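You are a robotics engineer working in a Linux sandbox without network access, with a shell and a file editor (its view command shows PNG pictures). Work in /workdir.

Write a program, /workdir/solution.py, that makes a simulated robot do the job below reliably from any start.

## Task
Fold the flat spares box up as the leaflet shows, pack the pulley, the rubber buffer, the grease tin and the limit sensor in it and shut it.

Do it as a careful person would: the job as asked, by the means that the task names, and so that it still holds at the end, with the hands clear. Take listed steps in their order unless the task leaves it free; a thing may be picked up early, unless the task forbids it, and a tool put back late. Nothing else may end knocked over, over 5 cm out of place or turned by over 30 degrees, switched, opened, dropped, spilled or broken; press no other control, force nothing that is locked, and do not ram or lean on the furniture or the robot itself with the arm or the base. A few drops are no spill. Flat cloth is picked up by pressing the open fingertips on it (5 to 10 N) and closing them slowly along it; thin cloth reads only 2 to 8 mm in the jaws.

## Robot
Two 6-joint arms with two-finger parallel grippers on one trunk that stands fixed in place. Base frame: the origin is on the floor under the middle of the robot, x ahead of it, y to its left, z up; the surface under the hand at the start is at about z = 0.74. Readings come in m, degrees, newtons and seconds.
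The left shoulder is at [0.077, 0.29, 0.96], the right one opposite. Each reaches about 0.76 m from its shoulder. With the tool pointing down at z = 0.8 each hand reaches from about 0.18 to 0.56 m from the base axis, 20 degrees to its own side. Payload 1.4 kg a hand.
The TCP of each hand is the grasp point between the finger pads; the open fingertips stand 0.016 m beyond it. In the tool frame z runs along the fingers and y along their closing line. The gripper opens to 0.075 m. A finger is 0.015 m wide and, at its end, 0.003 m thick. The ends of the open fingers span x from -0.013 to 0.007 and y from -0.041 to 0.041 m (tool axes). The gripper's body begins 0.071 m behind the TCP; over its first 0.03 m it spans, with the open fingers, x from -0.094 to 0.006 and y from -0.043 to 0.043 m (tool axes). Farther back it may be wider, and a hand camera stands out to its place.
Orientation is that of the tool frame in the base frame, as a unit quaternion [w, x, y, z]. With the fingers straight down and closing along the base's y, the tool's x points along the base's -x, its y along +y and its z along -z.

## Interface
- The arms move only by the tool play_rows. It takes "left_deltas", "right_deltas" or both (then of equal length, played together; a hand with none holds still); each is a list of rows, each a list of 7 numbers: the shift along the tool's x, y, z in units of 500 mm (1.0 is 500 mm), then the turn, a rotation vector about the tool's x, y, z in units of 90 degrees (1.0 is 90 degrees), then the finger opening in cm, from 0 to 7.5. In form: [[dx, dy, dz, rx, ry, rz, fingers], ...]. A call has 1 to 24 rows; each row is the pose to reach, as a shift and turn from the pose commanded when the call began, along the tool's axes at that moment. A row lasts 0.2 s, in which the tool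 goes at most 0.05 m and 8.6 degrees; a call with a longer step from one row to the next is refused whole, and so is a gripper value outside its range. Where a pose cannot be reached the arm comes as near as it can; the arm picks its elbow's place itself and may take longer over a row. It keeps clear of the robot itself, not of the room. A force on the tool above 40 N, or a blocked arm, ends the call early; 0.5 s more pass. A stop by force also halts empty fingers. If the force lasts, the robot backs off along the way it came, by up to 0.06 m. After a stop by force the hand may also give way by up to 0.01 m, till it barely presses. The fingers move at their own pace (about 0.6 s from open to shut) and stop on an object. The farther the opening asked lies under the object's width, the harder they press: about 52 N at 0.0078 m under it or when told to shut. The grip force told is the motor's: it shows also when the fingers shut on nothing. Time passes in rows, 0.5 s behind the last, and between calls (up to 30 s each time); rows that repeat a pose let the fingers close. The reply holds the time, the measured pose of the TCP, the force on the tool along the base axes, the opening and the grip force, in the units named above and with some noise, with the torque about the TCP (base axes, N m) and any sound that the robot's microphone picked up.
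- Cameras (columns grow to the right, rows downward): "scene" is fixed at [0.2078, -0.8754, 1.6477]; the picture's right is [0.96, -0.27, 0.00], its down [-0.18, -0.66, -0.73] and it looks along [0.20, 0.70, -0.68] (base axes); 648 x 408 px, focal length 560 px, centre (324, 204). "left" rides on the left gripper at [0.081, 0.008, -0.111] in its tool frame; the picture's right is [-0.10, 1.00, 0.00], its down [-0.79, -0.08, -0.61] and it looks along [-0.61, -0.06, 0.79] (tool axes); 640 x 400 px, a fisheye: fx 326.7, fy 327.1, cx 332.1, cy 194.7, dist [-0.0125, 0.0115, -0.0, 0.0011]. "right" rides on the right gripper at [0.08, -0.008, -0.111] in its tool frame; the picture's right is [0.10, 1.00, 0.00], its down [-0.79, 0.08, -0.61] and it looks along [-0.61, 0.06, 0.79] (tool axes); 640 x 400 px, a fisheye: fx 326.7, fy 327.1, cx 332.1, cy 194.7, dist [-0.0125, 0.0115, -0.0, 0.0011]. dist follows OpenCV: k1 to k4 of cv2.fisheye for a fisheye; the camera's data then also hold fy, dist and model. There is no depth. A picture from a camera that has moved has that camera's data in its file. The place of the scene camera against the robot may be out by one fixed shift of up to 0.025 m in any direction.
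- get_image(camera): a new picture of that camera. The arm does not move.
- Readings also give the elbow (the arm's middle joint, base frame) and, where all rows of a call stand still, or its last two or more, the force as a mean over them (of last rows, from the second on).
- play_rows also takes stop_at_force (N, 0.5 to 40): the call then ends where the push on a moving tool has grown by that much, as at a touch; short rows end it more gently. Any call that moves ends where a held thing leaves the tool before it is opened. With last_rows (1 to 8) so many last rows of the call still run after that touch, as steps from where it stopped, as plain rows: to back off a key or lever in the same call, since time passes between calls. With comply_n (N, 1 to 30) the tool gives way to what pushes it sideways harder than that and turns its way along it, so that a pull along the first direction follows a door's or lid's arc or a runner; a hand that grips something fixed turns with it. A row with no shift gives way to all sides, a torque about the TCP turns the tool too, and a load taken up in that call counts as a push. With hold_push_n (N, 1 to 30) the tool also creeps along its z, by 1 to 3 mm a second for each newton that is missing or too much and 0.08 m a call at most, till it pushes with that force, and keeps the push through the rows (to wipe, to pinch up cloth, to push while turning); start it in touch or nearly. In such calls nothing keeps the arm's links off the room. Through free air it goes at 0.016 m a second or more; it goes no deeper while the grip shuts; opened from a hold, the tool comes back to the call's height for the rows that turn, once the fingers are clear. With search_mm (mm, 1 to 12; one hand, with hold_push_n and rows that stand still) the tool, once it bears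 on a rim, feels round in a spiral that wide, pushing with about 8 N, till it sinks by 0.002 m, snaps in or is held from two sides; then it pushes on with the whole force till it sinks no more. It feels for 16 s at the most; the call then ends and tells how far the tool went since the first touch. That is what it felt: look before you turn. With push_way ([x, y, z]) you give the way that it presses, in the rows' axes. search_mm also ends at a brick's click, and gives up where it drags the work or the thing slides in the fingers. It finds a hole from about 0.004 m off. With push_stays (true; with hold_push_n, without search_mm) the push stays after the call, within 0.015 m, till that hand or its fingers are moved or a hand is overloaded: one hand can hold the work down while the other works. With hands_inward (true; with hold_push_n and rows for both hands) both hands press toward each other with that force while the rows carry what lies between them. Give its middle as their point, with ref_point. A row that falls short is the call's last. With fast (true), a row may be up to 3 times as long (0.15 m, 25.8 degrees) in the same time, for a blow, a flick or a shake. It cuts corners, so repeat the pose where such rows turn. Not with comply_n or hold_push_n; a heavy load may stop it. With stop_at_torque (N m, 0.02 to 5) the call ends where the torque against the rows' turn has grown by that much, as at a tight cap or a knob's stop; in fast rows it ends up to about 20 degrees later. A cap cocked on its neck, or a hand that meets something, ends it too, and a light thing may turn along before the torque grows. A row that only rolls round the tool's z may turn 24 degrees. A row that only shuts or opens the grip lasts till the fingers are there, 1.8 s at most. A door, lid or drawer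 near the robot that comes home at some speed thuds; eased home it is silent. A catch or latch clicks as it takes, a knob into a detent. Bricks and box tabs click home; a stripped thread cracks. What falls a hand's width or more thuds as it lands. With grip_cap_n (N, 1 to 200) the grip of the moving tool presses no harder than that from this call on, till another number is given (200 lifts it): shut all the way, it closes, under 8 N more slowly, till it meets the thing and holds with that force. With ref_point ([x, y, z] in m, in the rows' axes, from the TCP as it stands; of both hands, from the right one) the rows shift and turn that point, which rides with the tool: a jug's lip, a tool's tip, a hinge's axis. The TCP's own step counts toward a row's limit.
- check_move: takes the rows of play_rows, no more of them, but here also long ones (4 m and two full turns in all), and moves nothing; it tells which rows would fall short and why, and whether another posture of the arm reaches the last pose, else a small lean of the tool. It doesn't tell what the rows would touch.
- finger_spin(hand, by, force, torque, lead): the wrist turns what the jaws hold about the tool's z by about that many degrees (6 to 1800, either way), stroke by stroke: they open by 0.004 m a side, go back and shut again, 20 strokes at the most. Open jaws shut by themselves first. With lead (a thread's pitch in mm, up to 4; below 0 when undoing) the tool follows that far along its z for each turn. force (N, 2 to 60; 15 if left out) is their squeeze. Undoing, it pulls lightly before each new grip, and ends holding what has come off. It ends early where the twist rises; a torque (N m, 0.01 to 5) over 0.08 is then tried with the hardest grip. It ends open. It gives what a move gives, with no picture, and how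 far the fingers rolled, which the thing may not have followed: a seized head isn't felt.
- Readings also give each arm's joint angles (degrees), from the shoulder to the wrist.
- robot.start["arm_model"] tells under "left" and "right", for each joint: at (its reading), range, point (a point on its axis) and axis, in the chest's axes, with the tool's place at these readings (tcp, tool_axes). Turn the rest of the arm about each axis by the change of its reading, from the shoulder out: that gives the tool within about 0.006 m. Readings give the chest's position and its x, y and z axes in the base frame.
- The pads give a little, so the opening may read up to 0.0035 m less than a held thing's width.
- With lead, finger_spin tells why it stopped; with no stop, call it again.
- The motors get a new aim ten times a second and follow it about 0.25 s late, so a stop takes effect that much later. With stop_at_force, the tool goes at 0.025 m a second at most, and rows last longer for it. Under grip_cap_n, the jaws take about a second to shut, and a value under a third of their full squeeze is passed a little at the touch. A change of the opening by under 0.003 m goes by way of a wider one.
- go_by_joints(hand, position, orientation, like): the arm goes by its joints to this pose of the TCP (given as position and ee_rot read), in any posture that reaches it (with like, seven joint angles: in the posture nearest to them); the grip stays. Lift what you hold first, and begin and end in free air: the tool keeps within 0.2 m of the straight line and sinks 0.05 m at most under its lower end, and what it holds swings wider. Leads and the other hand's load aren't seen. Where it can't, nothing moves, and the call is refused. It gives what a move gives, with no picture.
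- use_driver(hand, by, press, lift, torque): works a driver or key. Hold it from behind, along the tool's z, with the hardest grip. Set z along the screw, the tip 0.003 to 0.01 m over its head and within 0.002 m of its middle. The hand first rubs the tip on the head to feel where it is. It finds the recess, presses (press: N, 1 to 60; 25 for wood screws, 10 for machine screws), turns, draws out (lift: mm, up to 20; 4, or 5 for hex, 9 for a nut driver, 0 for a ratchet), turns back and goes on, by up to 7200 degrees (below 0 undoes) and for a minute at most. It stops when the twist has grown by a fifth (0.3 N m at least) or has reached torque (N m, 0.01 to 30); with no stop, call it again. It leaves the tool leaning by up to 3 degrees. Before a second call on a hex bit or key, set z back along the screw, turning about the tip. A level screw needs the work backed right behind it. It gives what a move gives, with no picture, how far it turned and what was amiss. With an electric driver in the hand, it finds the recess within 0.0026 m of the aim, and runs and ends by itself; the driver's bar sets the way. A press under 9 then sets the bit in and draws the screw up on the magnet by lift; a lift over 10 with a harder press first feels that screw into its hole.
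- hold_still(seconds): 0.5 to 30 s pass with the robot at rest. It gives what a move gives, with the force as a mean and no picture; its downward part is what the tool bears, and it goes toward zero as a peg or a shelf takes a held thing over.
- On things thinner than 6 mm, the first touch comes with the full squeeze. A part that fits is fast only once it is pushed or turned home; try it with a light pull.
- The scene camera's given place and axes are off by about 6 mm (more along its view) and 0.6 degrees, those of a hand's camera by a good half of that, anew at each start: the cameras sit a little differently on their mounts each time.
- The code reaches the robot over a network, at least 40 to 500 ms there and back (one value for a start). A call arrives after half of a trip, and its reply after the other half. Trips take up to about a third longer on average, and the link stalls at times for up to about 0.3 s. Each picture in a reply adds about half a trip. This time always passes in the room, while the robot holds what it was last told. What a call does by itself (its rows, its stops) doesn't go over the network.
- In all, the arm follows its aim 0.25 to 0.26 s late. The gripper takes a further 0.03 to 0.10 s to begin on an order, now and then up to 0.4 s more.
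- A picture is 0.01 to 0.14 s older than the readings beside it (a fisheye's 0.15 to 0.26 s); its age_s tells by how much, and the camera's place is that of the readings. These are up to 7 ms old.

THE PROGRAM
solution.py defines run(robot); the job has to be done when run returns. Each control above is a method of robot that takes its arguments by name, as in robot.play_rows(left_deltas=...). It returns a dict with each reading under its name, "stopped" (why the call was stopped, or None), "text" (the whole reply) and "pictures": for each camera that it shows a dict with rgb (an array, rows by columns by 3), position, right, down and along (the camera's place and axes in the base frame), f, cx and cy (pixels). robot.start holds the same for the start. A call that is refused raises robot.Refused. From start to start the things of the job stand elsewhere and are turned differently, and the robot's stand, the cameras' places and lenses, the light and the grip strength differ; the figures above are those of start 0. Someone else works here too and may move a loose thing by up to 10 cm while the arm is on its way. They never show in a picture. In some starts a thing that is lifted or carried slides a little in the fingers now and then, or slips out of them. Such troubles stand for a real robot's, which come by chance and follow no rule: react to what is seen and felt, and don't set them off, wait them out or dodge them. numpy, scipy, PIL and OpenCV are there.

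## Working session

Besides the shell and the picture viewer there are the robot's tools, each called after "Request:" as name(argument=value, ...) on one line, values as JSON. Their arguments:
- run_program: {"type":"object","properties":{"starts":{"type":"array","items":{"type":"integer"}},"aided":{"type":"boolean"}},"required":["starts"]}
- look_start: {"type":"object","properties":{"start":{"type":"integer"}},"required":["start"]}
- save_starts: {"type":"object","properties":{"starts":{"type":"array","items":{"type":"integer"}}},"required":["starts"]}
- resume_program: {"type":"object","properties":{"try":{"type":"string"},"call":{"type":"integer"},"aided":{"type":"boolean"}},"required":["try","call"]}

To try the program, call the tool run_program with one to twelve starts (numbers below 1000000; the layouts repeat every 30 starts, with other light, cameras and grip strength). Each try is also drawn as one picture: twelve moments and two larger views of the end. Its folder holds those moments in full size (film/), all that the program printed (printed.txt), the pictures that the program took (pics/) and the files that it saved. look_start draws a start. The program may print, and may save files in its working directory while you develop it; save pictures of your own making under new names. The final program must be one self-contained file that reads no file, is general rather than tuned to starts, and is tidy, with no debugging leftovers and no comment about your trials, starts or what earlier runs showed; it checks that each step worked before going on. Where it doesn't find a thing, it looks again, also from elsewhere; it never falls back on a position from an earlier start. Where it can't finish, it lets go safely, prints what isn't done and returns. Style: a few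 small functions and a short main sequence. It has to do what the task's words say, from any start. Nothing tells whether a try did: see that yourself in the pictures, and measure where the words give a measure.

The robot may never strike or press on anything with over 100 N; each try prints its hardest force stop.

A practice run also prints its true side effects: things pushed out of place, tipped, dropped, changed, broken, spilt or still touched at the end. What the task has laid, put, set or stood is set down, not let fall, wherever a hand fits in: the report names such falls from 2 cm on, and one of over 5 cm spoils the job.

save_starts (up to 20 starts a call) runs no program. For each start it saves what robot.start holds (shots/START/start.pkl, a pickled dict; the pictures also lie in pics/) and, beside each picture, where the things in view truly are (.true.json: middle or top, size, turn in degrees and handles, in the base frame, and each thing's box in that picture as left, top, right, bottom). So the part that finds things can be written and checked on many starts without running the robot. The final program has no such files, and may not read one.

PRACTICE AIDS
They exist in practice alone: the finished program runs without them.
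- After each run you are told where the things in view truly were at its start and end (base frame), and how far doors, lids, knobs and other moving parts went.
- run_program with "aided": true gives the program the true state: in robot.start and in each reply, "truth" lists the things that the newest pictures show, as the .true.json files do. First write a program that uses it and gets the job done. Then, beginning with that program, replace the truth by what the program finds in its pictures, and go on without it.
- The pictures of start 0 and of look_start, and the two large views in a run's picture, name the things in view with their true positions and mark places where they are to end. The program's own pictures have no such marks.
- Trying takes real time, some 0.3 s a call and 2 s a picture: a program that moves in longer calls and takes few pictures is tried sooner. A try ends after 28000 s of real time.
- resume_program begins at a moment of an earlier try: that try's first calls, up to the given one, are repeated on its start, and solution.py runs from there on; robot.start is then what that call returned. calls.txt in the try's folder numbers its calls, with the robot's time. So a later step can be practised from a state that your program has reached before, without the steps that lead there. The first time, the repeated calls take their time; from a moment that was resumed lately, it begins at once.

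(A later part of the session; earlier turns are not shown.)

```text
truly, at the start (base frame, m): flat spares box middle [0.369, 0.119, 0.741], turned 140.0 degrees; pulley middle [0.569, 0.213, 0.749], turned -46.0 degrees; flat spares box inside top [0.368, 0.118, 0.743], turned 140.0 degrees; rubber buffer middle [0.572, -0.008, 0.749], turned 84.0 degrees; grease tin middle [0.505, -0.123, 0.749], turned 83.0 degrees; limit sensor middle [0.529, 0.055, 0.748], turned 156.0 degrees; flat spares box lid middle [0.244, -0.031, 0.741], turned to -0.0 degrees (shut 90.0, open 0.0); flat spares box left lid wing middle [0.307, -0.087, 0.741], turned to 0.0 degrees (shut 90.0, open 0.0); flat spares box lid flap middle [0.186, -0.1, 0.741], turned to 0.0 degrees (shut 90.0, open 0.0); flat spares box back wall middle [0.305, 0.042, 0.741], turned to -0.0 degrees (shut 90.0, open 0.0); flat spares box left back ear middle [0.378, -0.018, 0.741], turned to 0.0 degrees (shut 90.0, open 0.0); flat spares box right side middle [0.295, 0.18, 0.741], turned to -0.0 degrees (shut 90.0, open 0.0); flat spares box right lid wing middle [0.177, 0.021, 0.741], turned to 0.0 degrees (shut 90.0, open 0.0); flat spares box right back ear middle [0.232, 0.103, 0.741], turned to 0.0 degrees (shut 90.0, open 0.0); flat spares box right front ear middle [0.361, 0.259, 0.741], turned to -0.0 degrees (shut 90.0, open 0.0); flat spares box front wall middle [0.433, 0.197, 0.741], turned to -0.0 degrees (shut 90.0, open 0.0)
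truly, at the end (base frame, m): flat spares box middle [0.343, 0.004, 0.741], turned 179.0 degrees; flat spares box inside top [0.343, 0.002, 0.743], turned 179.0 degrees; flat spares box wall top middle [0.345, 0.077, 0.789], turned to 79.8 degrees (shut 90.0, open 0.0); flat spares box front wall middle [0.345, 0.081, 0.765], turned to 89.5 degrees (shut 90.0, open 0.0); flat spares box right front ear middle [0.302, 0.078, 0.765], turned to 89.6 degrees (shut 90.0, open 0.0); flat spares box inner wall middle [0.344, 0.073, 0.766], turned to 99.2 degrees (shut 90.0, open 0.0); flat spares box lid flap middle [0.344, 0.069, 0.767], turned to 86.3 degrees (shut 90.0, open 0.0); flat spares box back wall middle [0.341, -0.074, 0.765], turned to 87.5 degrees (shut 90.0, open 0.0); flat spares box right back ear middle [0.296, -0.069, 0.765], turned to 89.8 degrees (shut 90.0, open 0.0); white guide roller middle [0.425, 0.39, 0.746], turned -90.0 degrees; orange bridge bar middle [0.35, 0.43, 0.744], turned 0.0 degrees; flat spares box lid middle [0.343, -0.003, 0.787], turned to 93.3 degrees (shut 90.0, open 0.0); flat spares box right lid wing middle [0.276, 0.001, 0.77], turned to 91.1 degrees (shut 90.0, open 0.0); flat spares box right side middle [0.271, 0.005, 0.765], turned to 89.3 degrees (shut 90.0, open 0.0); white guide roller middle [0.5, 0.39, 0.746], turned -90.0 degrees; flat spares box left side middle [0.415, 0.002, 0.765], turned to 89.3 degrees (shut 90.0, open 0.0)
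truly, parts that move: flat spares box lid turns from 90 (shut) to 0 (open) degrees: -0 at the start, -0.4 to 93.3 on the way, 93.3 at the end; flat spares box left lid wing turns from 90 (shut) to 0 (open) degrees: 0 at the start, 0 to 172 on the way, 91.5 at the end; flat spares box lid flap turns from 90 (shut) to 0 (open) degrees: 0 at the start, 0 to 109.8 on the way, 86.3 at the end; flat spares box back wall turns from 90 (shut) to 0 (open) degrees: -0 at the start, -1.9 to 90.6 on the way, 87.5 at the end; flat spares box left back ear turns from 90 (shut) to 0 (open) degrees: 0 at the start, -15.6 to 172 on the way, 89.8 at the end; flat spares box right side turns from 90 (shut) to 0 (open) degrees: -0 at the start, -0 to 143.7 on the way, 89.3 at the end; flat spares box right lid wing turns from 90 (shut) to 0 (open) degrees: 0 at the start, 0 to 172 on the way, 91.1 at the end; flat spares box right back ear turns from 90 (shut) to 0 (open) degrees: 0 at the start, -19.1 to 172 on the way, 89.8 at the end

start 129: the program ran to its end; ended at 591 s after 348 calls; force stops 0; side effects: none; picture: runs/101_start129/film.png
truly, at the start (base frame, m): flat spares box middle [0.259, 0.106, 0.741], turned -170.0 degrees; pulley middle [0.426, 0.335, 0.749], turned 165.0 degrees; flat spares box inside top [0.26, 0.104, 0.743], turned -170.0 degrees; rubber buffer middle [0.508, -0.16, 0.749], turned -43.0 degrees; grease tin middle [0.454, 0.018, 0.749], turned 119.0 degrees; limit sensor middle [0.504, 0.186, 0.748], turned 63.0 degrees; flat spares box left front ear middle [0.336, 0.222, 0.741], turned to -0.0 degrees (shut 90.0, open 0.0); flat spares box wall top middle [0.238, 0.231, 0.741], turned to -0.0 degrees (shut 90.0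, open 0.0); flat spares box inner wall middle [0.234, 0.257, 0.741], turned to 0.0 degrees (shut 90.0, open 0.0); flat spares box front wall middle [0.243, 0.204, 0.741], turned to -0.0 degrees (shut 90.0, open 0.0); flat spares box left side middle [0.353, 0.121, 0.741], turned to -0.0 degrees (shut 90.0, open 0.0); white guide roller middle [0.325, 0.39, 0.746], turned -90.0 degrees; white guide roller middle [0.4, 0.39, 0.746], turned -90.0 degrees; flat spares box right front ear middle [0.149, 0.191, 0.741], turned to -0.0 degrees (shut 90.0, open 0.0); orange bridge bar middle [0.25, 0.43, 0.744], turned 0.0 degrees; steel thumb nut middle [0.47, 0.4, 0.747], turned 90.0 degrees
truly, at the end (base frame, m): flat spares box middle [0.352, 0.013, 0.741], turned -179.0 degrees; flat spares box inside top [0.352, 0.011, 0.743], turned -179.0 degrees; flat spares box wall top middle [0.351, 0.086, 0.788], turned to 91.4 degrees (shut 90.0, open 0.0); flat spares box front wall middle [0.351, 0.09, 0.765], turned to 89.4 degrees (shut 90.0, open 0.0); flat spares box inner wall middle [0.351, 0.083, 0.765], turned to 87.7 degrees (shut 90.0, open 0.0); white guide roller middle [0.325, 0.39, 0.746], turned -90.0 degrees; flat spares box back wall middle [0.353, -0.064, 0.765], turned to 88.2 degrees (shut 90.0, open 0.0); white guide roller middle [0.4, 0.39, 0.746], turned -90.0 degrees; flat spares box right back ear middle [0.308, -0.061, 0.765], turned to 90.4 degrees (shut 90.0, open 0.0); flat spares box lid middle [0.352, 0.006, 0.785], turned to 94.4 degrees (shut 90.0, open 0.0); steel thumb nut middle [0.47, 0.4, 0.747], turned 90.0 degrees; orange bridge bar middle [0.25, 0.43, 0.744], turned 0.0 degrees; flat spares box right side middle [0.28, 0.012,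 0.765], turned to 89.6 degrees (shut 90.0, open 0.0); flat spares box right lid wing middle [0.285, 0.008, 0.767], turned to 91.3 degrees (shut 90.0, open 0.0); brass spacer middle [0.325, 0.465, 0.746], turned -90.0 degrees; flat spares box left side middle [0.424, 0.014, 0.765], turned to 89.6 degrees (shut 90.0, open 0.0)
truly, parts that move: flat spares box left front ear turns from 90 (shut) to 0 (open) degrees: -0 at the start, -18 to 146.4 on the way, 89.6 at the end; flat spares box wall top turns from 90 (shut) to 0 (open) degrees: -0 at the start, -0.1 to 97 on the way, 91.4 at the end; flat spares box inner wall turns from 90 (shut) to 0 (open) degrees: 0 at the start, 0 to 102.2 on the way, 87.7 at the end; flat spares box front wall turns from 90 (shut) to 0 (open) degrees: -0 at the start, -0.3 to 93.8 on the way, 89.4 at the end; flat spares box left side turns from 90 (shut) to 0 (open) degrees: -0 at the start, -0 to 143.3 on the way, 89.6 at the end; flat spares box right front ear turns from 90 (shut) to 0 (open) degrees: -0 at the start, -17.5 to 135.4 on the way, 89.6 at the end; flat spares box right lid wing turns from 90 (shut) to 0 (open) degrees: 0 at the start, 0 to 172 on the way, 91.3 at the end; flat spares box lid flap turns from 90 (shut) to 0 (open) degrees: 0 at the start, 0 to 114.7 on the way, 85.4 at the end

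start 130: the program ran to its end; ended at 609 s after 368 calls; force stops 1, the hardest at 40 N; side effects: none; picture: runs/101_start130/film.png
truly, at the start (base frame, m): flat spares box middle [0.342, 0.135, 0.741], turned -168.0 degrees; pulley middle [0.595, 0.299, 0.749], turned -13.0 degrees; flat spares box inside top [0.342, 0.133, 0.743], turned -168.0 degrees; rubber buffer middle [0.538, 0.063, 0.749], turned 164.0 degrees; grease tin middle [0.586, -0.035, 0.749], turned -167.0 degrees; limit sensor middle [0.593, -0.137, 0.748], turned -88.0 degrees; flat spares box front wall middle [0.32, 0.233, 0.741], turned to -0.0 degrees (shut 90.0, open 0.0); flat spares box wall top middle [0.314, 0.259, 0.741], turned to -0.0 degrees (shut 90.0, open 0.0); flat spares box left front ear middle [0.412, 0.255, 0.741], turned to -0.0 degrees (shut 90.0, open 0.0); flat spares box inner wall middle [0.309, 0.285, 0.741], turned to 0.0 degrees (shut 90.0, open 0.0); flat spares box left side middle [0.435, 0.155, 0.741], turned to -0.0 degrees (shut 90.0, open 0.0); orange t-shirt middle [0.46, -0.608, 0.766], its own corners (two of the hem, then the upper outer ends) [[0.405, -0.631, 0.746], [0.431, -0.584, 0.742], [0.469, -0.641, 0.741], [0.459, -0.462, 0.747]], the middle of its top edge [0.5, -0.57, 0.742], 20% lying open; white guide roller middle [0.375, 0.39, 0.746], turned -90.0 degrees; flat spares box right front ear middle [0.227, 0.215, 0.741], turned to -0.0 degrees (shut 90.0, open 0.0); white guide roller middle [0.45, 0.39, 0.746], turned -90.0 degrees; flat spares box right side middle [0.249, 0.114, 0.741], turned to -0.0 degrees (shut 90.0, open 0.0)
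truly, at the end (base frame, m): flat spares box middle [0.329, 0.012, 0.741], turned -179.0 degrees; flat spares box inside top [0.329, 0.01, 0.743], turned -179.0 degrees; flat spares box wall top middle [0.328, 0.085, 0.789], turned to 83.4 degrees (shut 90.0, open 0.0); flat spares box front wall middle [0.328, 0.089, 0.765], turned to 89.4 degrees (shut 90.0, open 0.0); flat spares box right front ear middle [0.286, 0.085, 0.765], turned to 89.6 degrees (shut 90.0, open 0.0); flat spares box inner wall middle [0.328, 0.081, 0.766], turned to 95.7 degrees (shut 90.0, open 0.0); flat spares box back wall middle [0.33, -0.066, 0.765], turned to 87.7 degrees (shut 90.0, open 0.0); white guide roller middle [0.375, 0.39, 0.746], turned -90.0 degrees; orange bridge bar middle [0.3, 0.43, 0.744], turned 0.0 degrees; white guide roller middle [0.45, 0.39, 0.746], turned -90.0 degrees; flat spares box lid middle [0.329, 0.005, 0.786], turned to 94.0 degrees (shut 90.0, open 0.0); flat spares box right side middle [0.258, 0.011, 0.765], turned to 89.5 degrees (shut 90.0, open 0.0); flat spares box right lid wing middle [0.263, 0.006, 0.768], turned to 91.1 degrees (shut 90.0, open 0.0); flat spares box left side middle [0.401, 0.013, 0.765], turned to 89.5 degrees (shut 90.0, open 0.0); brass spacer middle [0.375, 0.465, 0.746], turned -90.0 degrees; steel thumb nut middle [0.52, 0.4, 0.747], turned 90.0 degrees
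truly, parts that move: flat spares box front wall turns from 90 (shut) to 0 (open) degrees: -0 at the start, -0.3 to 92 on the way, 89.4 at the end; flat spares box wall top turns from 90 (shut) to 0 (open) degrees: -0 at the start, -0.4 to 88.7 on the way, 83.4 at the end; flat spares box left front ear turns from 90 (shut) to 0 (open) degrees: -0 at the start, -13.4 to 143.1 on the way, 89.6 at the end; flat spares box inner wall turns from 90 (shut) to 0 (open) degrees: 0 at the start, -0.1 to 115.6 on the way, 95.7 at the end; flat spares box left side turns from 90 (shut) to 0 (open) degrees: -0 at the start, -0 to 141.3 on the way, 89.5 at the end; flat spares box right front ear turns from 90 (shut) to 0 (open) degrees: -0 at the start, -21.5 to 133.6 on the way, 89.6 at the end; flat spares box right side turns from 90 (shut) to 0 (open) degrees: -0 at the start, -0 to 144.7 on the way, 89.5 at the end; flat spares box right lid wing turns from 90 (shut) to 0 (open) degrees: 0 at the start, 0 to 172 on the way, 91.1 at the end

start 131: the program ran to its end; ended at 647 s after 329 calls; force stops 0; side effects: none; picture: runs/101_start131/film.png
truly, at the start (base frame, m): flat spares box middle [0.448, 0.126, 0.741], turned 150.0 degrees; pulley middle [0.554, -0.018, 0.749], turned -127.0 degrees; flat spares box inside top [0.447, 0.125, 0.743], turned 150.0 degrees; rubber buffer middle [0.618, 0.087, 0.749], turned 171.0 degrees; grease tin middle [0.626, -0.04, 0.749], turned 148.0 degrees; limit sensor middle [0.59, -0.14, 0.748], turned 158.0 degrees; flat spares box right side middle [0.365, 0.174, 0.741], turned to -0.0 degrees (shut 90.0, open 0.0); flat spares box right back ear middle [0.316, 0.087, 0.741], turned to 0.0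 degrees (shut 90.0, open 0.0); flat spares box right front ear middle [0.416, 0.263, 0.741], turned to -0.0 degrees (shut 90.0, open 0.0); flat spares box back wall middle [0.398, 0.039, 0.741], turned to -0.0 degrees (shut 90.0, open 0.0); flat spares box front wall middle [0.498, 0.213, 0.741], turned to -0.0 degrees (shut 90.0, open 0.0); flat spares box wall top middle [0.511, 0.237, 0.741], turned to -0.0 degrees (shut 90.0, open 0.0); white guide roller middle [0.425, 0.34, 0.746], turned -90.0 degrees; flat spares box lid flap middle [0.306, -0.121, 0.741], turned to 0.0 degrees (shut 90.0, open 0.0); flat spares box inner wall middle [0.524, 0.26, 0.741], turned to 0.0 degrees (shut 90.0, open 0.0); orange bridge bar middle [0.35, 0.38, 0.744], turned 0.0 degrees
truly, at the end (base frame, m): flat spares box middle [0.339, 0.011, 0.741], turned -179.0 degrees; flat spares box inside top [0.339, 0.009, 0.743], turned -179.0 degrees; flat spares box wall top middle [0.337, 0.084, 0.789], turned to 87.5 degrees (shut 90.0, open 0.0); flat spares box front wall middle [0.337, 0.087, 0.765], turned to 89.4 degrees (shut 90.0, open 0.0); orange bridge bar middle [0.35, 0.38, 0.744], turned 0.0 degrees; flat spares box inner wall middle [0.337, 0.08, 0.766], turned to 91.6 degrees (shut 90.0, open 0.0); white guide roller middle [0.425, 0.34, 0.746], turned -90.0 degrees; flat spares box back wall middle [0.341, -0.067, 0.765], turned to 87.7 degrees (shut 90.0, open 0.0); flat spares box right back ear middle [0.295, -0.064, 0.765], turned to 89.8 degrees (shut 90.0, open 0.0); brass spacer middle [0.425, 0.415, 0.746], turned -90.0 degrees; flat spares box lid middle [0.339, 0.004, 0.787], turned to 93.7 degrees (shut 90.0, open 0.0); white guide roller middle [0.5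, 0.34, 0.746], turned -90.0 degrees; flat spares box right side middle [0.267, 0.009, 0.765], turned to 89.4 degrees (shut 90.0, open 0.0); flat spares box right lid wing middle [0.272, 0.005, 0.769], turned to 92.0 degrees (shut 90.0, open 0.0); flat spares box left side middle [0.41, 0.012, 0.765], turned to 89.4 degrees (shut 90.0, open 0.0); brass spacer middle [0.5, 0.415, 0.746], turned -90.0 degrees
truly, parts that move: flat spares box right side turns from 90 (shut) to 0 (open) degrees: -0 at the start, -0 to 140.4 on the way, 89.4 at the end; flat spares box right back ear turns from 90 (shut) to 0 (open) degrees: 0 at the start, -11.9 to 172 on the way, 89.8 at the end; flat spares box right front ear turns from 90 (shut) to 0 (open) degrees: -0 at the start, -11.9 to 137.7 on the way, 89.6 at the end; flat spares box back wall turns from 90 (shut) to 0 (open) degrees: -0 at the start, -2 to 90.6 on the way, 87.7 at the end; flat spares box front wall turns from 90 (shut) to 0 (open) degrees: -0 at the start, -0.3 to 93.9 on the way, 89.4 at the end; flat spares box wall top turns from 90 (shut) to 0 (open) degrees: -0 at the start, -0.4 to 97.8 on the way, 87.5 at the end; flat spares box lid flap turns from 90 (shut) to 0 (open) degrees: 0 at the start, 0 to 117.6 on the way, 86.1 at the end; flat spares box inner wall turns from 90 (shut) to 0 (open) degrees: 0 at the start, -0.4 to 101.7 on the way, 91.6 at the end
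```

```bash
cd /workdir; wc -c runs/101_*/printed.txt | head -13; ls runs/101_start120 runs/101_start120/film; tail -32 runs/101_start120/calls.txt | cut -c1-100 | tr '\n' ';'; ls runs/101_start120/pics/*.png | tail -10; grep -l -i "click" -r runs/101_start120 | head
```

```text
0 runs/101_start120/printed.txt
0 runs/101_start121/printed.txt
0 runs/101_start122/printed.txt
0 runs/101_start123/printed.txt
0 runs/101_start124/printed.txt
0 runs/101_start125/printed.txt
0 runs/101_start126/printed.txt
0 runs/101_start127/printed.txt
0 runs/101_start128/printed.txt
0 runs/101_start129/printed.txt
0 runs/101_start130/printed.txt
0 runs/101_start131/printed.txt
0 total
runs/101_start120:
calls.txt
film
film.png
pics
printed.txt
solution.py

runs/101_start120/film:
00_0s.png
01_32s.png
02_56s.png
03_89s.png
04_114s.png
05_145s.png
06_184s.png
07_232s.png
08_289s.png
09_386s.png
10_476s.png
11_587s.png
305 524.2 s play_rows;306 526.8 s play_rows;307 527.0 s get_image;308 530.1 s play_rows;309 532.7 s play_rows;310 532.9 s get_image;311 534.9 s play_rows;312 537.2 s play_rows;313 541.5 s play_rows;314 543.3 s play_rows;315 543.5 s get_image;316 545.7 s play_rows;317 550.9 s play_rows;318 554.7 s play_rows;319 556.6 s play_rows;320 558.1 s play_rows;321 558.2 s get_image;322 560.1 s play_rows;323 563.1 s play_rows;324 565.8 s play_rows;325 568.1 s play_rows;326 570.6 s play_rows;327 570.8 s get_image;328 573.3 s play_rows;329 575.0 s play_rows;330 577.0 s play_rows;331 579.1 s play_rows;332 579.2 s get_image;333 581.1 s play_rows;334 583.0 s play_rows;335 585.2 s play_rows;336 586.5 s play_rows;runs/101_start120/pics/331_left.png
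runs/101_start120/pics/336_left.png
runs/101_start120/pics/341_left.png
runs/101_start120/pics/345_left.png
runs/101_start120/pics/350_left.png
runs/101_start120/pics/354_right.png
runs/101_start120/pics/359_right.png
runs/101_start120/pics/366_left.png
runs/101_start120/pics/372_left.png
runs/101_start120/pics/377_left.png
runs/101_start120/solution.py
```

View /workdir/runs/101_start130/film.png

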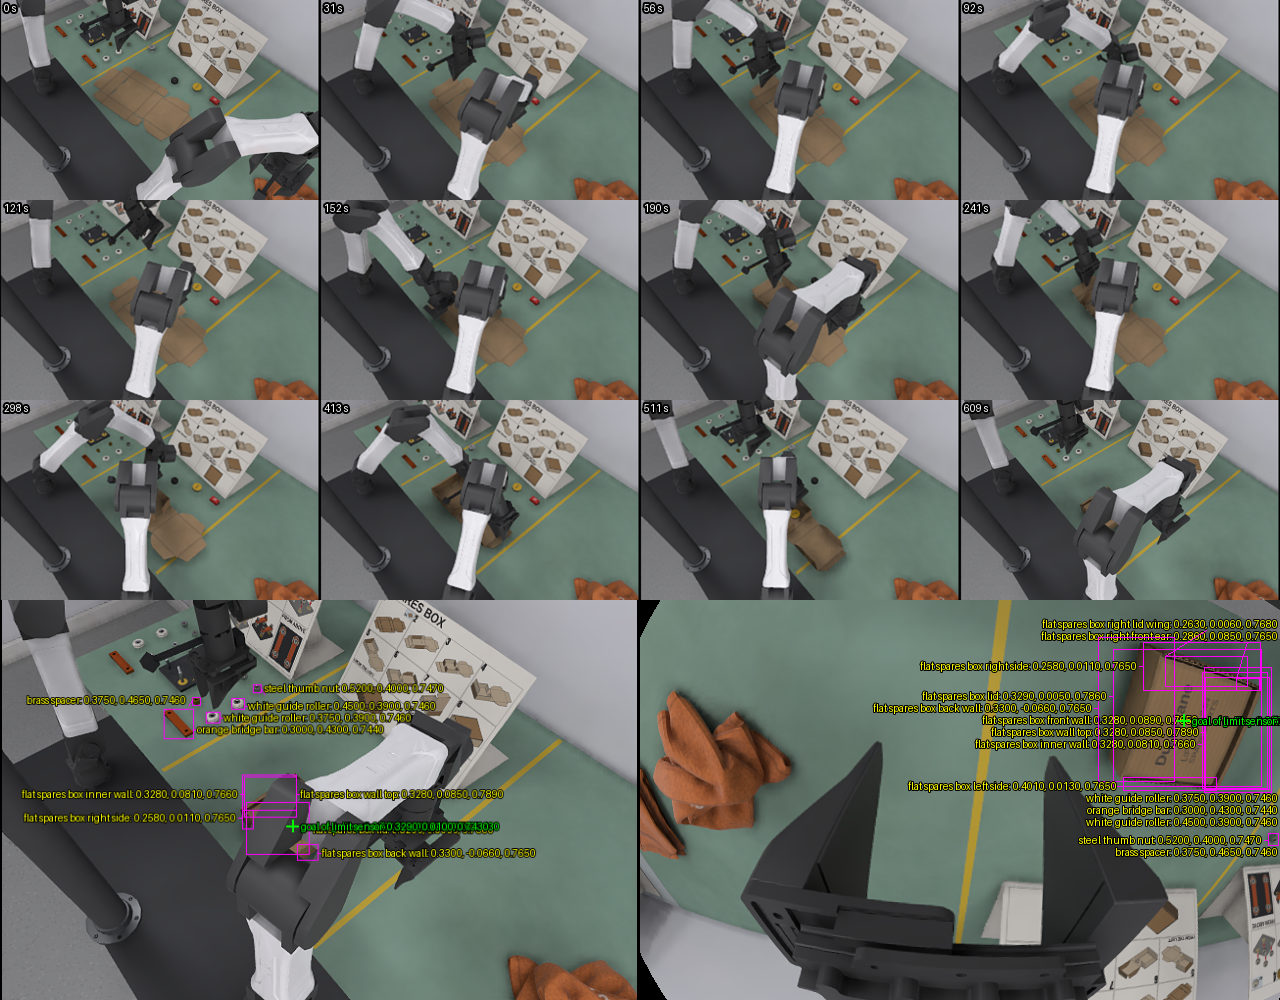

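```bash
cd /workdir; cat > inside.py <<'E'
import cv2,glob,sys,numpy as np
ims=[]
for d in sorted(glob.glob(f'runs/{sys.argv[1]}_*')):
    P=sorted(glob.glob(d+'/pics/*.png')); k=len(P)-1
    while 'right' not in P[k]: k-=1
    while 'right' in P[k]: k-=1
    im=cv2.imread(P[k+int(sys.argv[2]) if len(sys.argv)>2 else k]); im=cv2.resize(np.uint8(np.clip(im*(110/im.mean()),0,255)),None,fx=.62,fy=.62,interpolation=cv2.INTER_AREA)
    cv2.putText(im,d[-3:],(4,16),0,.55,(0,0,255),2); ims.append(im)
while len(ims)%3: ims.append(ims[0]*0)
cv2.imwrite('v/a.png',np.vstack([np.hstack(ims[i:i+3]) for i in range(0,len(ims),3)]))
E
python3 inside.py 101
```

```text
(no output)
```

View /workdir/v/a.png

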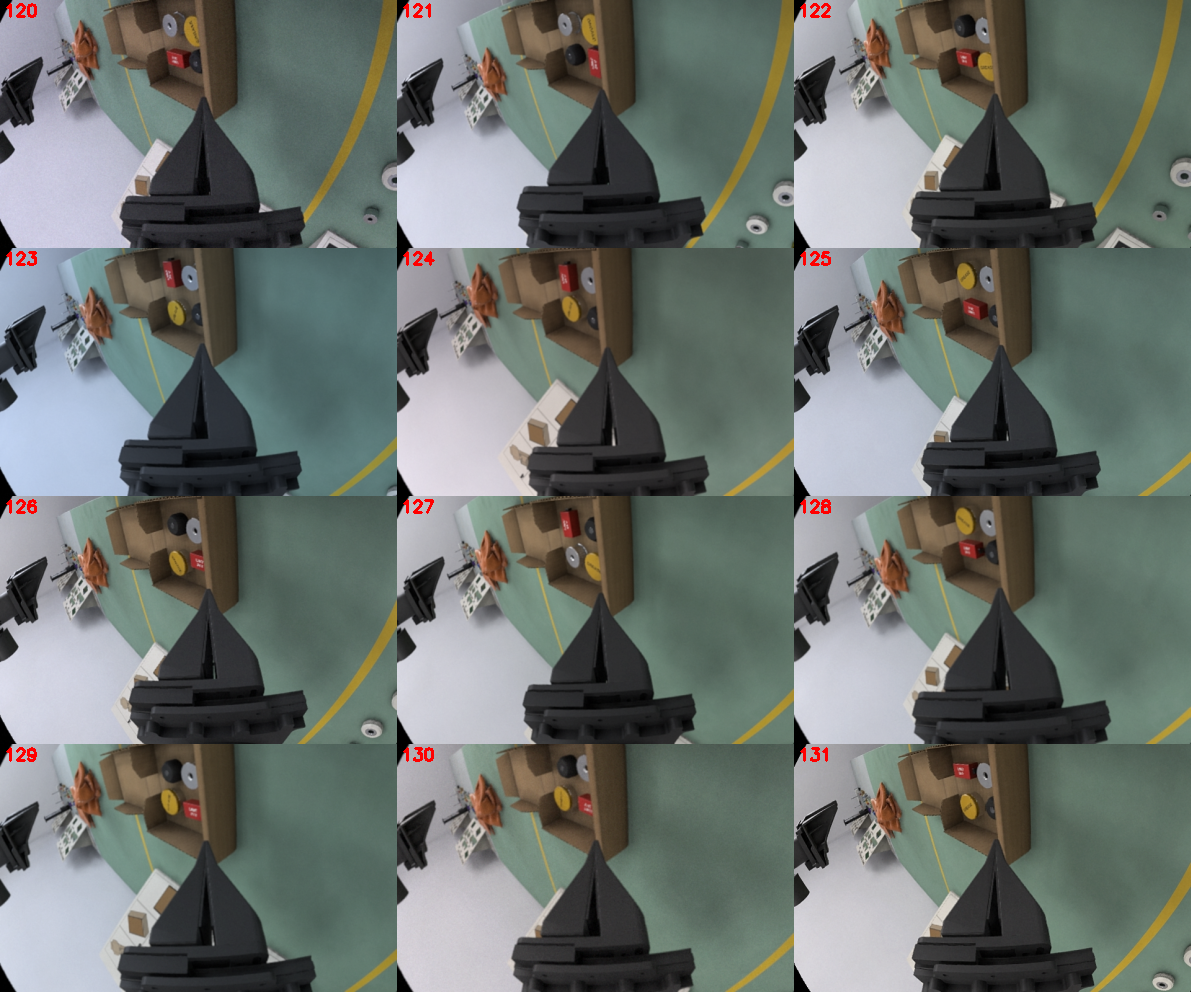

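```bash
cd /workdir; cp solution.py old/solution_101.py; grep -v -E "play_rows$|get_image$|go_by_joints$" runs/101_start130/calls.txt | head; awk '{printf "%s:%s:%s ", $1,$2,substr($4,1,2)} END{print ""}' runs/101_start130/calls.txt | cut -c1-3000
```

```text
1:2.8:pl 2:2.9:ge 3:3.1:ge 4:4.9:pl 5:5.0:ge 6:5.1:ge 7:6.8:pl 8:6.9:ge 9:7.0:ge 10:9.9:pl 11:10.0:ge 12:10.1:ge 13:18.5:pl 14:20.3:pl 15:22.9:pl 16:25.9:pl 17:26.9:pl 18:27.7:go 19:27.8:ge 20:29.0:pl 21:29.8:go 22:29.9:ge 23:31.4:pl 24:31.4:ge 25:34.5:pl 26:36.2:pl 27:36.3:ge 28:37.8:pl 29:39.8:pl 30:41.2:pl 31:43.3:pl 32:44.1:pl 33:46.2:pl 34:49.1:pl 35:49.1:ge 36:50.9:pl 37:52.7:pl 38:52.8:ge 39:55.9:pl 40:59.5:pl 41:59.6:ge 42:61.1:pl 43:63.2:pl 44:64.6:pl 45:66.0:pl 46:67.4:pl 47:68.2:pl 48:70.2:pl 49:72.8:pl 50:72.8:ge 51:74.4:pl 52:76.4:pl 53:77.3:pl 54:79.3:pl 55:80.2:pl 56:82.2:pl 57:83.2:pl 58:85.2:pl 59:86.0:pl 60:87.4:pl 61:88.8:pl 62:90.2:pl 63:91.6:pl 64:92.4:pl 65:94.5:pl 66:95.3:pl 67:96.7:pl 68:99.0:pl 69:102.8:pl 70:103.5:go 71:105.9:pl 72:106.7:go 73:108.3:pl 74:108.4:ge 75:108.6:ge 76:110.4:pl 77:110.5:ge 78:110.6:ge 79:112.3:pl 80:112.3:ge 81:112.5:ge 82:121.0:pl 83:121.1:ge 84:124.2:pl 85:127.6:pl 86:127.7:ge 87:129.2:pl 88:131.2:pl 89:134.0:pl 90:135.6:pl 91:136.8:pl 92:138.0:pl 93:140.2:pl 94:142.4:pl 95:142.5:ge 96:144.2:pl 97:145.2:pl 98:145.3:ge 99:148.4:pl 100:150.9:pl 101:150.9:ge 102:152.5:pl 103:154.5:pl 104:155.2:pl 105:157.2:pl 106:158.7:pl 107:160.2:pl 108:161.6:pl 109:162.3:pl 110:164.5:pl 111:167.6:pl 112:167.7:ge 113:169.0:pl 114:171.0:pl 115:173.8:pl 116:175.4:pl 117:176.6:pl 118:177.8:pl 119:180.0:pl 120:182.2:pl 121:182.3:ge 122:184.0:pl 123:186.3:pl 124:189.7:pl 125:189.8:ge 126:192.9:pl 127:195.3:pl 128:195.4:ge 129:199.4:pl 130:201.7:pl 131:201.7:ge 132:203.9:pl 133:203.9:ge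 134:208.0:pl 135:210.2:pl 136:210.3:ge 137:212.1:pl 138:213.7:pl 139:215.9:pl 140:215.9:ge 141:219.0:pl 142:220.4:pl 143:220.5:ge 144:224.6:pl 145:226.7:pl 146:226.8:ge 147:229.0:pl 148:229.1:ge 149:233.2:pl 150:235.4:pl 151:235.5:ge 152:238.1:pl 153:238.1:ge 154:241.1:pl 155:243.7:pl 156:245.5:pl 157:245.6:ge 158:247.6:pl 159:250.4:pl 160:252.7:pl 161:254.1:pl 162:257.7:pl 163:259.1:pl 164:261.3:pl 165:262.9:pl 166:264.5:pl 167:265.9:pl 168:267.5:pl 169:271.4:pl 170:272.3:pl 171:273.9:pl 172:278.7:pl 173:279.5:go 174:279.6:ge 175:281.6:pl 176:283.0:pl 177:284.5:pl 178:286.1:pl 179:287.9:pl 180:289.7:pl 181:291.5:pl 182:293.4:pl 183:295.2:pl 184:297.9:pl 185:300.3:pl 186:302.1:pl 187:303.5:pl 188:306.1:pl 189:306.9:go 190:309.1:pl 191:309.9:go 192:311.0:pl 193:311.1:ge 194:314.9:pl 195:318.1:pl 196:319.5:pl 197:320.5:pl 198:323.9:pl 199:324.0:ge 200:325.5:pl 201:328.9:pl 202:330.6:pl 203:333.0:pl 204:333.1:ge 205:335.4:pl 206:335.4:ge 207:338.5:pl 208:341.9:pl 209:342.0:ge 210:343.5:pl 211:345.5:pl 212:346.9:pl 213:348.2:pl 214:349.7:pl 215:350.5:pl 216:352.5:pl 217:355.1:pl 218:355.1:ge 219:356.7:pl 220:358.7:pl 221:361.5:pl 222:363.1:pl 223:365.3:pl 224:367.3:pl 225:367.4:ge 226:369.7:pl 227:369.8:ge 228:371.4:pl 229:373.4:pl 230:374.7:pl 231:376.1:pl 232:377.5:pl 233:378.9:pl 234:380.4:pl 235:382.5:pl 236:385.0:pl 237:385.1:ge 238:386.4:pl 239:388.4:pl 240:391.2:pl 241:392.8:pl 242:395.0:pl 243:397.1:pl 244:397.1:ge 245:401.6:pl 2
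```

Request:
run_program(starts=[132,133,134,135,136,137,138,139,140,141,142,143], aided=false)

```text
start 132: the program ran to its end; ended at 655 s after 401 calls; force stops 0; side effects: none; picture: runs/102_start132/film.png
truly, at the start (base frame, m): flat spares box middle [0.399, -0.098, 0.741], turned 169.0 degrees; pulley middle [0.556, 0.061, 0.749], turned -19.0 degrees; flat spares box inside top [0.399, -0.099, 0.743], turned 169.0 degrees; rubber buffer middle [0.586, -0.071, 0.749], turned 3.0 degrees; grease tin middle [0.558, -0.332, 0.749], turned -116.0 degrees; limit sensor middle [0.6, -0.149, 0.748], turned 170.0 degrees; flat spares box back wall middle [0.38, -0.196, 0.741], turned to -0.0 degrees (shut 90.0, open 0.0); flat spares box right back ear middle [0.287, -0.177, 0.741], turned to 0.0 degrees (shut 90.0, open 0.0); flat spares box right lid wing middle [0.278, -0.276, 0.741], turned to 0.0 degrees (shut 90.0, open 0.0); flat spares box lid middle [0.361, -0.289, 0.741], turned to 0.0 degrees (shut 90.0, open 0.0); flat spares box right side middle [0.306, -0.079, 0.741], turned to -0.0 degrees (shut 90.0, open 0.0); flat spares box left back ear middle [0.473, -0.214, 0.741], turned to 0.0 degrees (shut 90.0, open 0.0); flat spares box left lid wing middle [0.444, -0.309, 0.741], turned to 0.0 degrees (shut 90.0, open 0.0); flat spares box lid flap middle [0.344, -0.378, 0.741], turned to 0.0 degrees (shut 90.0, open 0.0); flat spares box right front ear middle [0.326, 0.021, 0.741], turned to -0.0 degrees (shut 90.0, open 0.0); flat spares box left side middle [0.493, -0.116, 0.741], turned to -0.0 degrees (shut 90.0, open 0.0)
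truly, at the end (base frame, m): flat spares box middle [0.34, -0.009, 0.741], turned 178.0 degrees; flat spares box inside top [0.34, -0.011, 0.743], turned 178.0 degrees; orange bridge bar middle [0.35, 0.28, 0.744], turned 0.0 degrees; white guide roller middle [0.425, 0.24, 0.746], turned -90.0 degrees; flat spares box wall top middle [0.343, 0.064, 0.789], turned to 81.3 degrees (shut 90.0, open 0.0); brass spacer middle [0.425, 0.315, 0.746], turned -90.0 degrees; flat spares box front wall middle [0.343, 0.067, 0.765], turned to 89.5 degrees (shut 90.0, open 0.0); flat spares box right front ear middle [0.301, 0.066, 0.765], turned to 89.6 degrees (shut 90.0, open 0.0); flat spares box inner wall middle [0.343, 0.06, 0.766], turned to 97.7 degrees (shut 90.0, open 0.0); flat spares box back wall middle [0.337, -0.087, 0.765], turned to 87.4 degrees (shut 90.0, open 0.0); flat spares box right back ear middle [0.292, -0.081, 0.765], turned to 89.6 degrees (shut 90.0, open 0.0); white guide roller middle [0.5, 0.24, 0.746], turned -90.0 degrees; brass spacer middle [0.5, 0.315, 0.746], turned -90.0 degrees; flat spares box lid middle [0.34, -0.017, 0.787], turned to 94.0 degrees (shut 90.0, open 0.0); flat spares box right lid wing middle [0.273, -0.011, 0.769], turned to 90.2 degrees (shut 90.0, open 0.0); flat spares box right side middle [0.269, -0.007, 0.765], turned to 89.4 degrees (shut 90.0, open 0.0)
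truly, parts that move: flat spares box back wall turns from 90 (shut) to 0 (open) degrees: -0 at the start, -0.2 to 90.5 on the way, 87.4 at the end; flat spares box right back ear turns from 90 (shut) to 0 (open) degrees: 0 at the start, -24 to 172 on the way, 89.6 at the end; flat spares box right lid wing turns from 90 (shut) to 0 (open) degrees: 0 at the start, 0 to 172 on the way, 90.2 at the end; flat spares box lid turns from 90 (shut) to 0 (open) degrees: 0 at the start, -0.5 to 94 on the way, 94 at the end; flat spares box right side turns from 90 (shut) to 0 (open) degrees: -0 at the start, -0 to 145.6 on the way, 89.4 at the end; flat spares box left back ear turns from 90 (shut) to 0 (open) degrees: 0 at the start, -12.3 to 172 on the way, 89.5 at the end; flat spares box left lid wing turns from 90 (shut) to 0 (open) degrees: 0 at the start, 0 to 172 on the way, 90.6 at the end; flat spares box lid flap turns from 90 (shut) to 0 (open) degrees: 0 at the start, 0 to 101.7 on the way, 85.6 at the end

start 133: the program ran to its end; ended at 718 s after 462 calls; force stops 0; side effects: none; picture: runs/102_start133/film.png
truly, at the start (base frame, m): flat spares box middle [0.405, -0.009, 0.741], turned -148.0 degrees; pulley middle [0.627, -0.061, 0.749], turned -104.0 degrees; flat spares box inside top [0.406, -0.011, 0.743], turned -148.0 degrees; rubber buffer middle [0.576, 0.189, 0.749], turned 107.0 degrees; grease tin middle [0.548, 0.075, 0.749], turned 103.0 degrees; limit sensor middle [0.654, -0.269, 0.748], turned -115.0 degrees; flat spares box right back ear middle [0.379, -0.144, 0.741], turned to 0.0 degrees (shut 90.0, open 0.0); flat spares box right lid wing middle [0.44, -0.222, 0.741], turned to 0.0 degrees (shut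 90.0, open 0.0); flat spares box right side middle [0.325, -0.06, 0.741], turned to -0.0 degrees (shut 90.0, open 0.0); flat spares box back wall middle [0.459, -0.094, 0.741], turned to -0.0 degrees (shut 90.0, open 0.0); flat spares box lid middle [0.51, -0.174, 0.741], turned to 0.0 degrees (shut 90.0, open 0.0); flat spares box inner wall middle [0.323, 0.12, 0.741], turned to 0.0 degrees (shut 90.0, open 0.0); flat spares box wall top middle [0.337, 0.098, 0.741], turned to -0.0 degrees (shut 90.0, open 0.0); flat spares box front wall middle [0.352, 0.075, 0.741], turned to -0.0 degrees (shut 90.0, open 0.0); flat spares box right front ear middle [0.27, 0.026, 0.741], turned to -0.0 degrees (shut 90.0, open 0.0); flat spares box left front ear middle [0.431, 0.128, 0.741], turned to -0.0 degrees (shut 90.0, open 0.0)
truly, at the end (base frame, m): flat spares box middle [0.332, 0.009, 0.741], turned -178.0 degrees; pulley middle [0.658, 0.03, 0.749], turned -107.0 degrees; flat spares box inside top [0.332, 0.007, 0.743], turned -178.0 degrees; rubber buffer middle [0.576, 0.189, 0.749], turned 107.0 degrees; grease tin middle [0.548, 0.075, 0.749], turned 103.0 degrees; limit sensor middle [0.351, -0.019, 0.751], turned -90.0 degrees; flat spares box lid flap middle [0.341, -0.27, 0.755], turned to 47.5 degrees (shut 90.0, open 0.0); flat spares box right lid wing middle [0.272, -0.191, 0.759], turned to 91.5 degrees (shut 90.0, open 0.0); flat spares box left lid wing middle [0.404, -0.187, 0.759], turned to 92.2 degrees (shut 90.0, open 0.0); flat spares box lid middle [0.338, -0.186, 0.742], turned to -0.0 degrees (shut 90.0, open 0.0); orange bridge bar middle [0.35, 0.33, 0.744], turned 0.0 degrees; flat spares box wall top middle [0.33, 0.083, 0.789],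 turned to 85.2 degrees (shut 90.0, open 0.0); white guide roller middle [0.425, 0.29, 0.746], turned -90.0 degrees; flat spares box front wall middle [0.33, 0.086, 0.765], turned to 89.4 degrees (shut 90.0, open 0.0); flat spares box right front ear middle [0.288, 0.081, 0.766], turned to 89.6 degrees (shut 90.0, open 0.0); flat spares box inner wall middle [0.33, 0.079, 0.766], turned to 93.9 degrees (shut 90.0, open 0.0)
truly, parts that move: flat spares box right back ear turns from 90 (shut) to 0 (open) degrees: 0 at the start, -17.6 to 172 on the way, 90.7 at the end; flat spares box right lid wing turns from 90 (shut) to 0 (open) degrees: 0 at the start, 0 to 172 on the way, 91.5 at the end; flat spares box right side turns from 90 (shut) to 0 (open) degrees: -0 at the start, -0 to 143 on the way, 89 at the end; flat spares box back wall turns from 90 (shut) to 0 (open) degrees: -0 at the start, -1.6 to 0.4 on the way, 0 at the end; flat spares box lid turns from 90 (shut) to 0 (open) degrees: 0 at the start, -0.5 to 0.2 on the way, -0 at the end; flat spares box inner wall turns from 90 (shut) to 0 (open) degrees: 0 at the start, -0.4 to 123.6 on the way, 93.9 at the end; flat spares box wall top turns from 90 (shut) to 0 (open) degrees: -0 at the start, -1.1 to 90.8 on the way, 85.2 at the end; flat spares box front wall turns from 90 (shut) to 0 (open) degrees: -0 at the start, -0.3 to 92.1 on the way, 89.4 at the end
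Stopped: not found: pulley. Not done: pack, shut

start 134: the program ran to its end; ended at 604 s after 340 calls; force stops 0; side effects: none; picture: runs/102_start134/film.png
truly, at the start (base frame, m): flat spares box middle [0.324, 0.012, 0.741], turned 142.0 degrees; pulley middle [0.484, -0.076, 0.749], turned -71.0 degrees; flat spares box inside top [0.323, 0.011, 0.743], turned 142.0 degrees; rubber buffer middle [0.389, -0.163, 0.749], turned -14.0 degrees; grease tin middle [0.532, 0.133, 0.749], turned -33.0 degrees; limit sensor middle [0.526, -0.015, 0.748], turned -56.0 degrees; flat spares box left back ear middle [0.336, -0.125, 0.741], turned to 0.0 degrees (shut 90.0, open 0.0); flat spares box back wall middle [0.261, -0.066, 0.741], turned to -0.0 degrees (shut 90.0, open 0.0); flat spares box left lid wing middle [0.267, -0.196, 0.741], turned to 0.0 degrees (shut 90.0, open 0.0); flat spares box left side middle [0.398, -0.047, 0.741], turned to -0.0 degrees (shut 90.0, open 0.0); flat spares box lid middle [0.203, -0.141, 0.741], turned to -0.0 degrees (shut 90.0, open 0.0); flat spares box right front ear middle [0.313, 0.152, 0.741], turned to -0.0 degrees (shut 90.0, open 0.0); flat spares box right back ear middle [0.187, -0.007, 0.741], turned to 0.0 degrees (shut 90.0, open 0.0); flat spares box right side middle [0.249, 0.071, 0.741], turned to -0.0 degrees (shut 90.0, open 0.0); flat spares box front wall middle [0.386, 0.091, 0.741], turned to -0.0 degrees (shut 90.0, open 0.0); flat spares box wall top middle [0.402, 0.112, 0.741], turned to -0.0 degrees (shut 90.0, open 0.0)
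truly, at the end (base frame, m): flat spares box inside top [0.335, 0.006, 0.743], turned -179.0 degrees; white guide roller middle [0.325, 0.29, 0.746], turned -90.0 degrees; flat spares box wall top middle [0.334, 0.081, 0.789], turned to 82.3 degrees (shut 90.0, open 0.0); white guide roller middle [0.4, 0.29, 0.746], turned -90.0 degrees; orange bridge bar middle [0.25, 0.33, 0.744], turned 0.0 degrees; flat spares box front wall middle [0.334, 0.085, 0.765], turned to 89.4 degrees (shut 90.0, open 0.0); brass spacer middle [0.325, 0.365, 0.746], turned -90.0 degrees; flat spares box right front ear middle [0.292, 0.081, 0.765], turned to 89.6 degrees (shut 90.0, open 0.0); flat spares box inner wall middle [0.334, 0.077, 0.766], turned to 96.8 degrees (shut 90.0, open 0.0); flat spares box lid flap middle [0.334, 0.073, 0.768], turned to 86.7 degrees (shut 90.0, open 0.0); flat spares box back wall middle [0.336, -0.07, 0.765], turned to 87.7 degrees (shut 90.0, open 0.0); flat spares box right back ear middle [0.291, -0.066, 0.765], turned to 89.6 degrees (shut 90.0, open 0.0); brass spacer middle [0.4, 0.365, 0.746], turned -90.0 degrees; steel thumb nut middle [0.47, 0.3, 0.747], turned 90.0 degrees; steel thumb nut middle [0.47, 0.36, 0.747], turned 90.0 degrees; flat spares box lid middle [0.335, 0.001, 0.788], turned to 93.0 degrees (shut 90.0, open 0.0)
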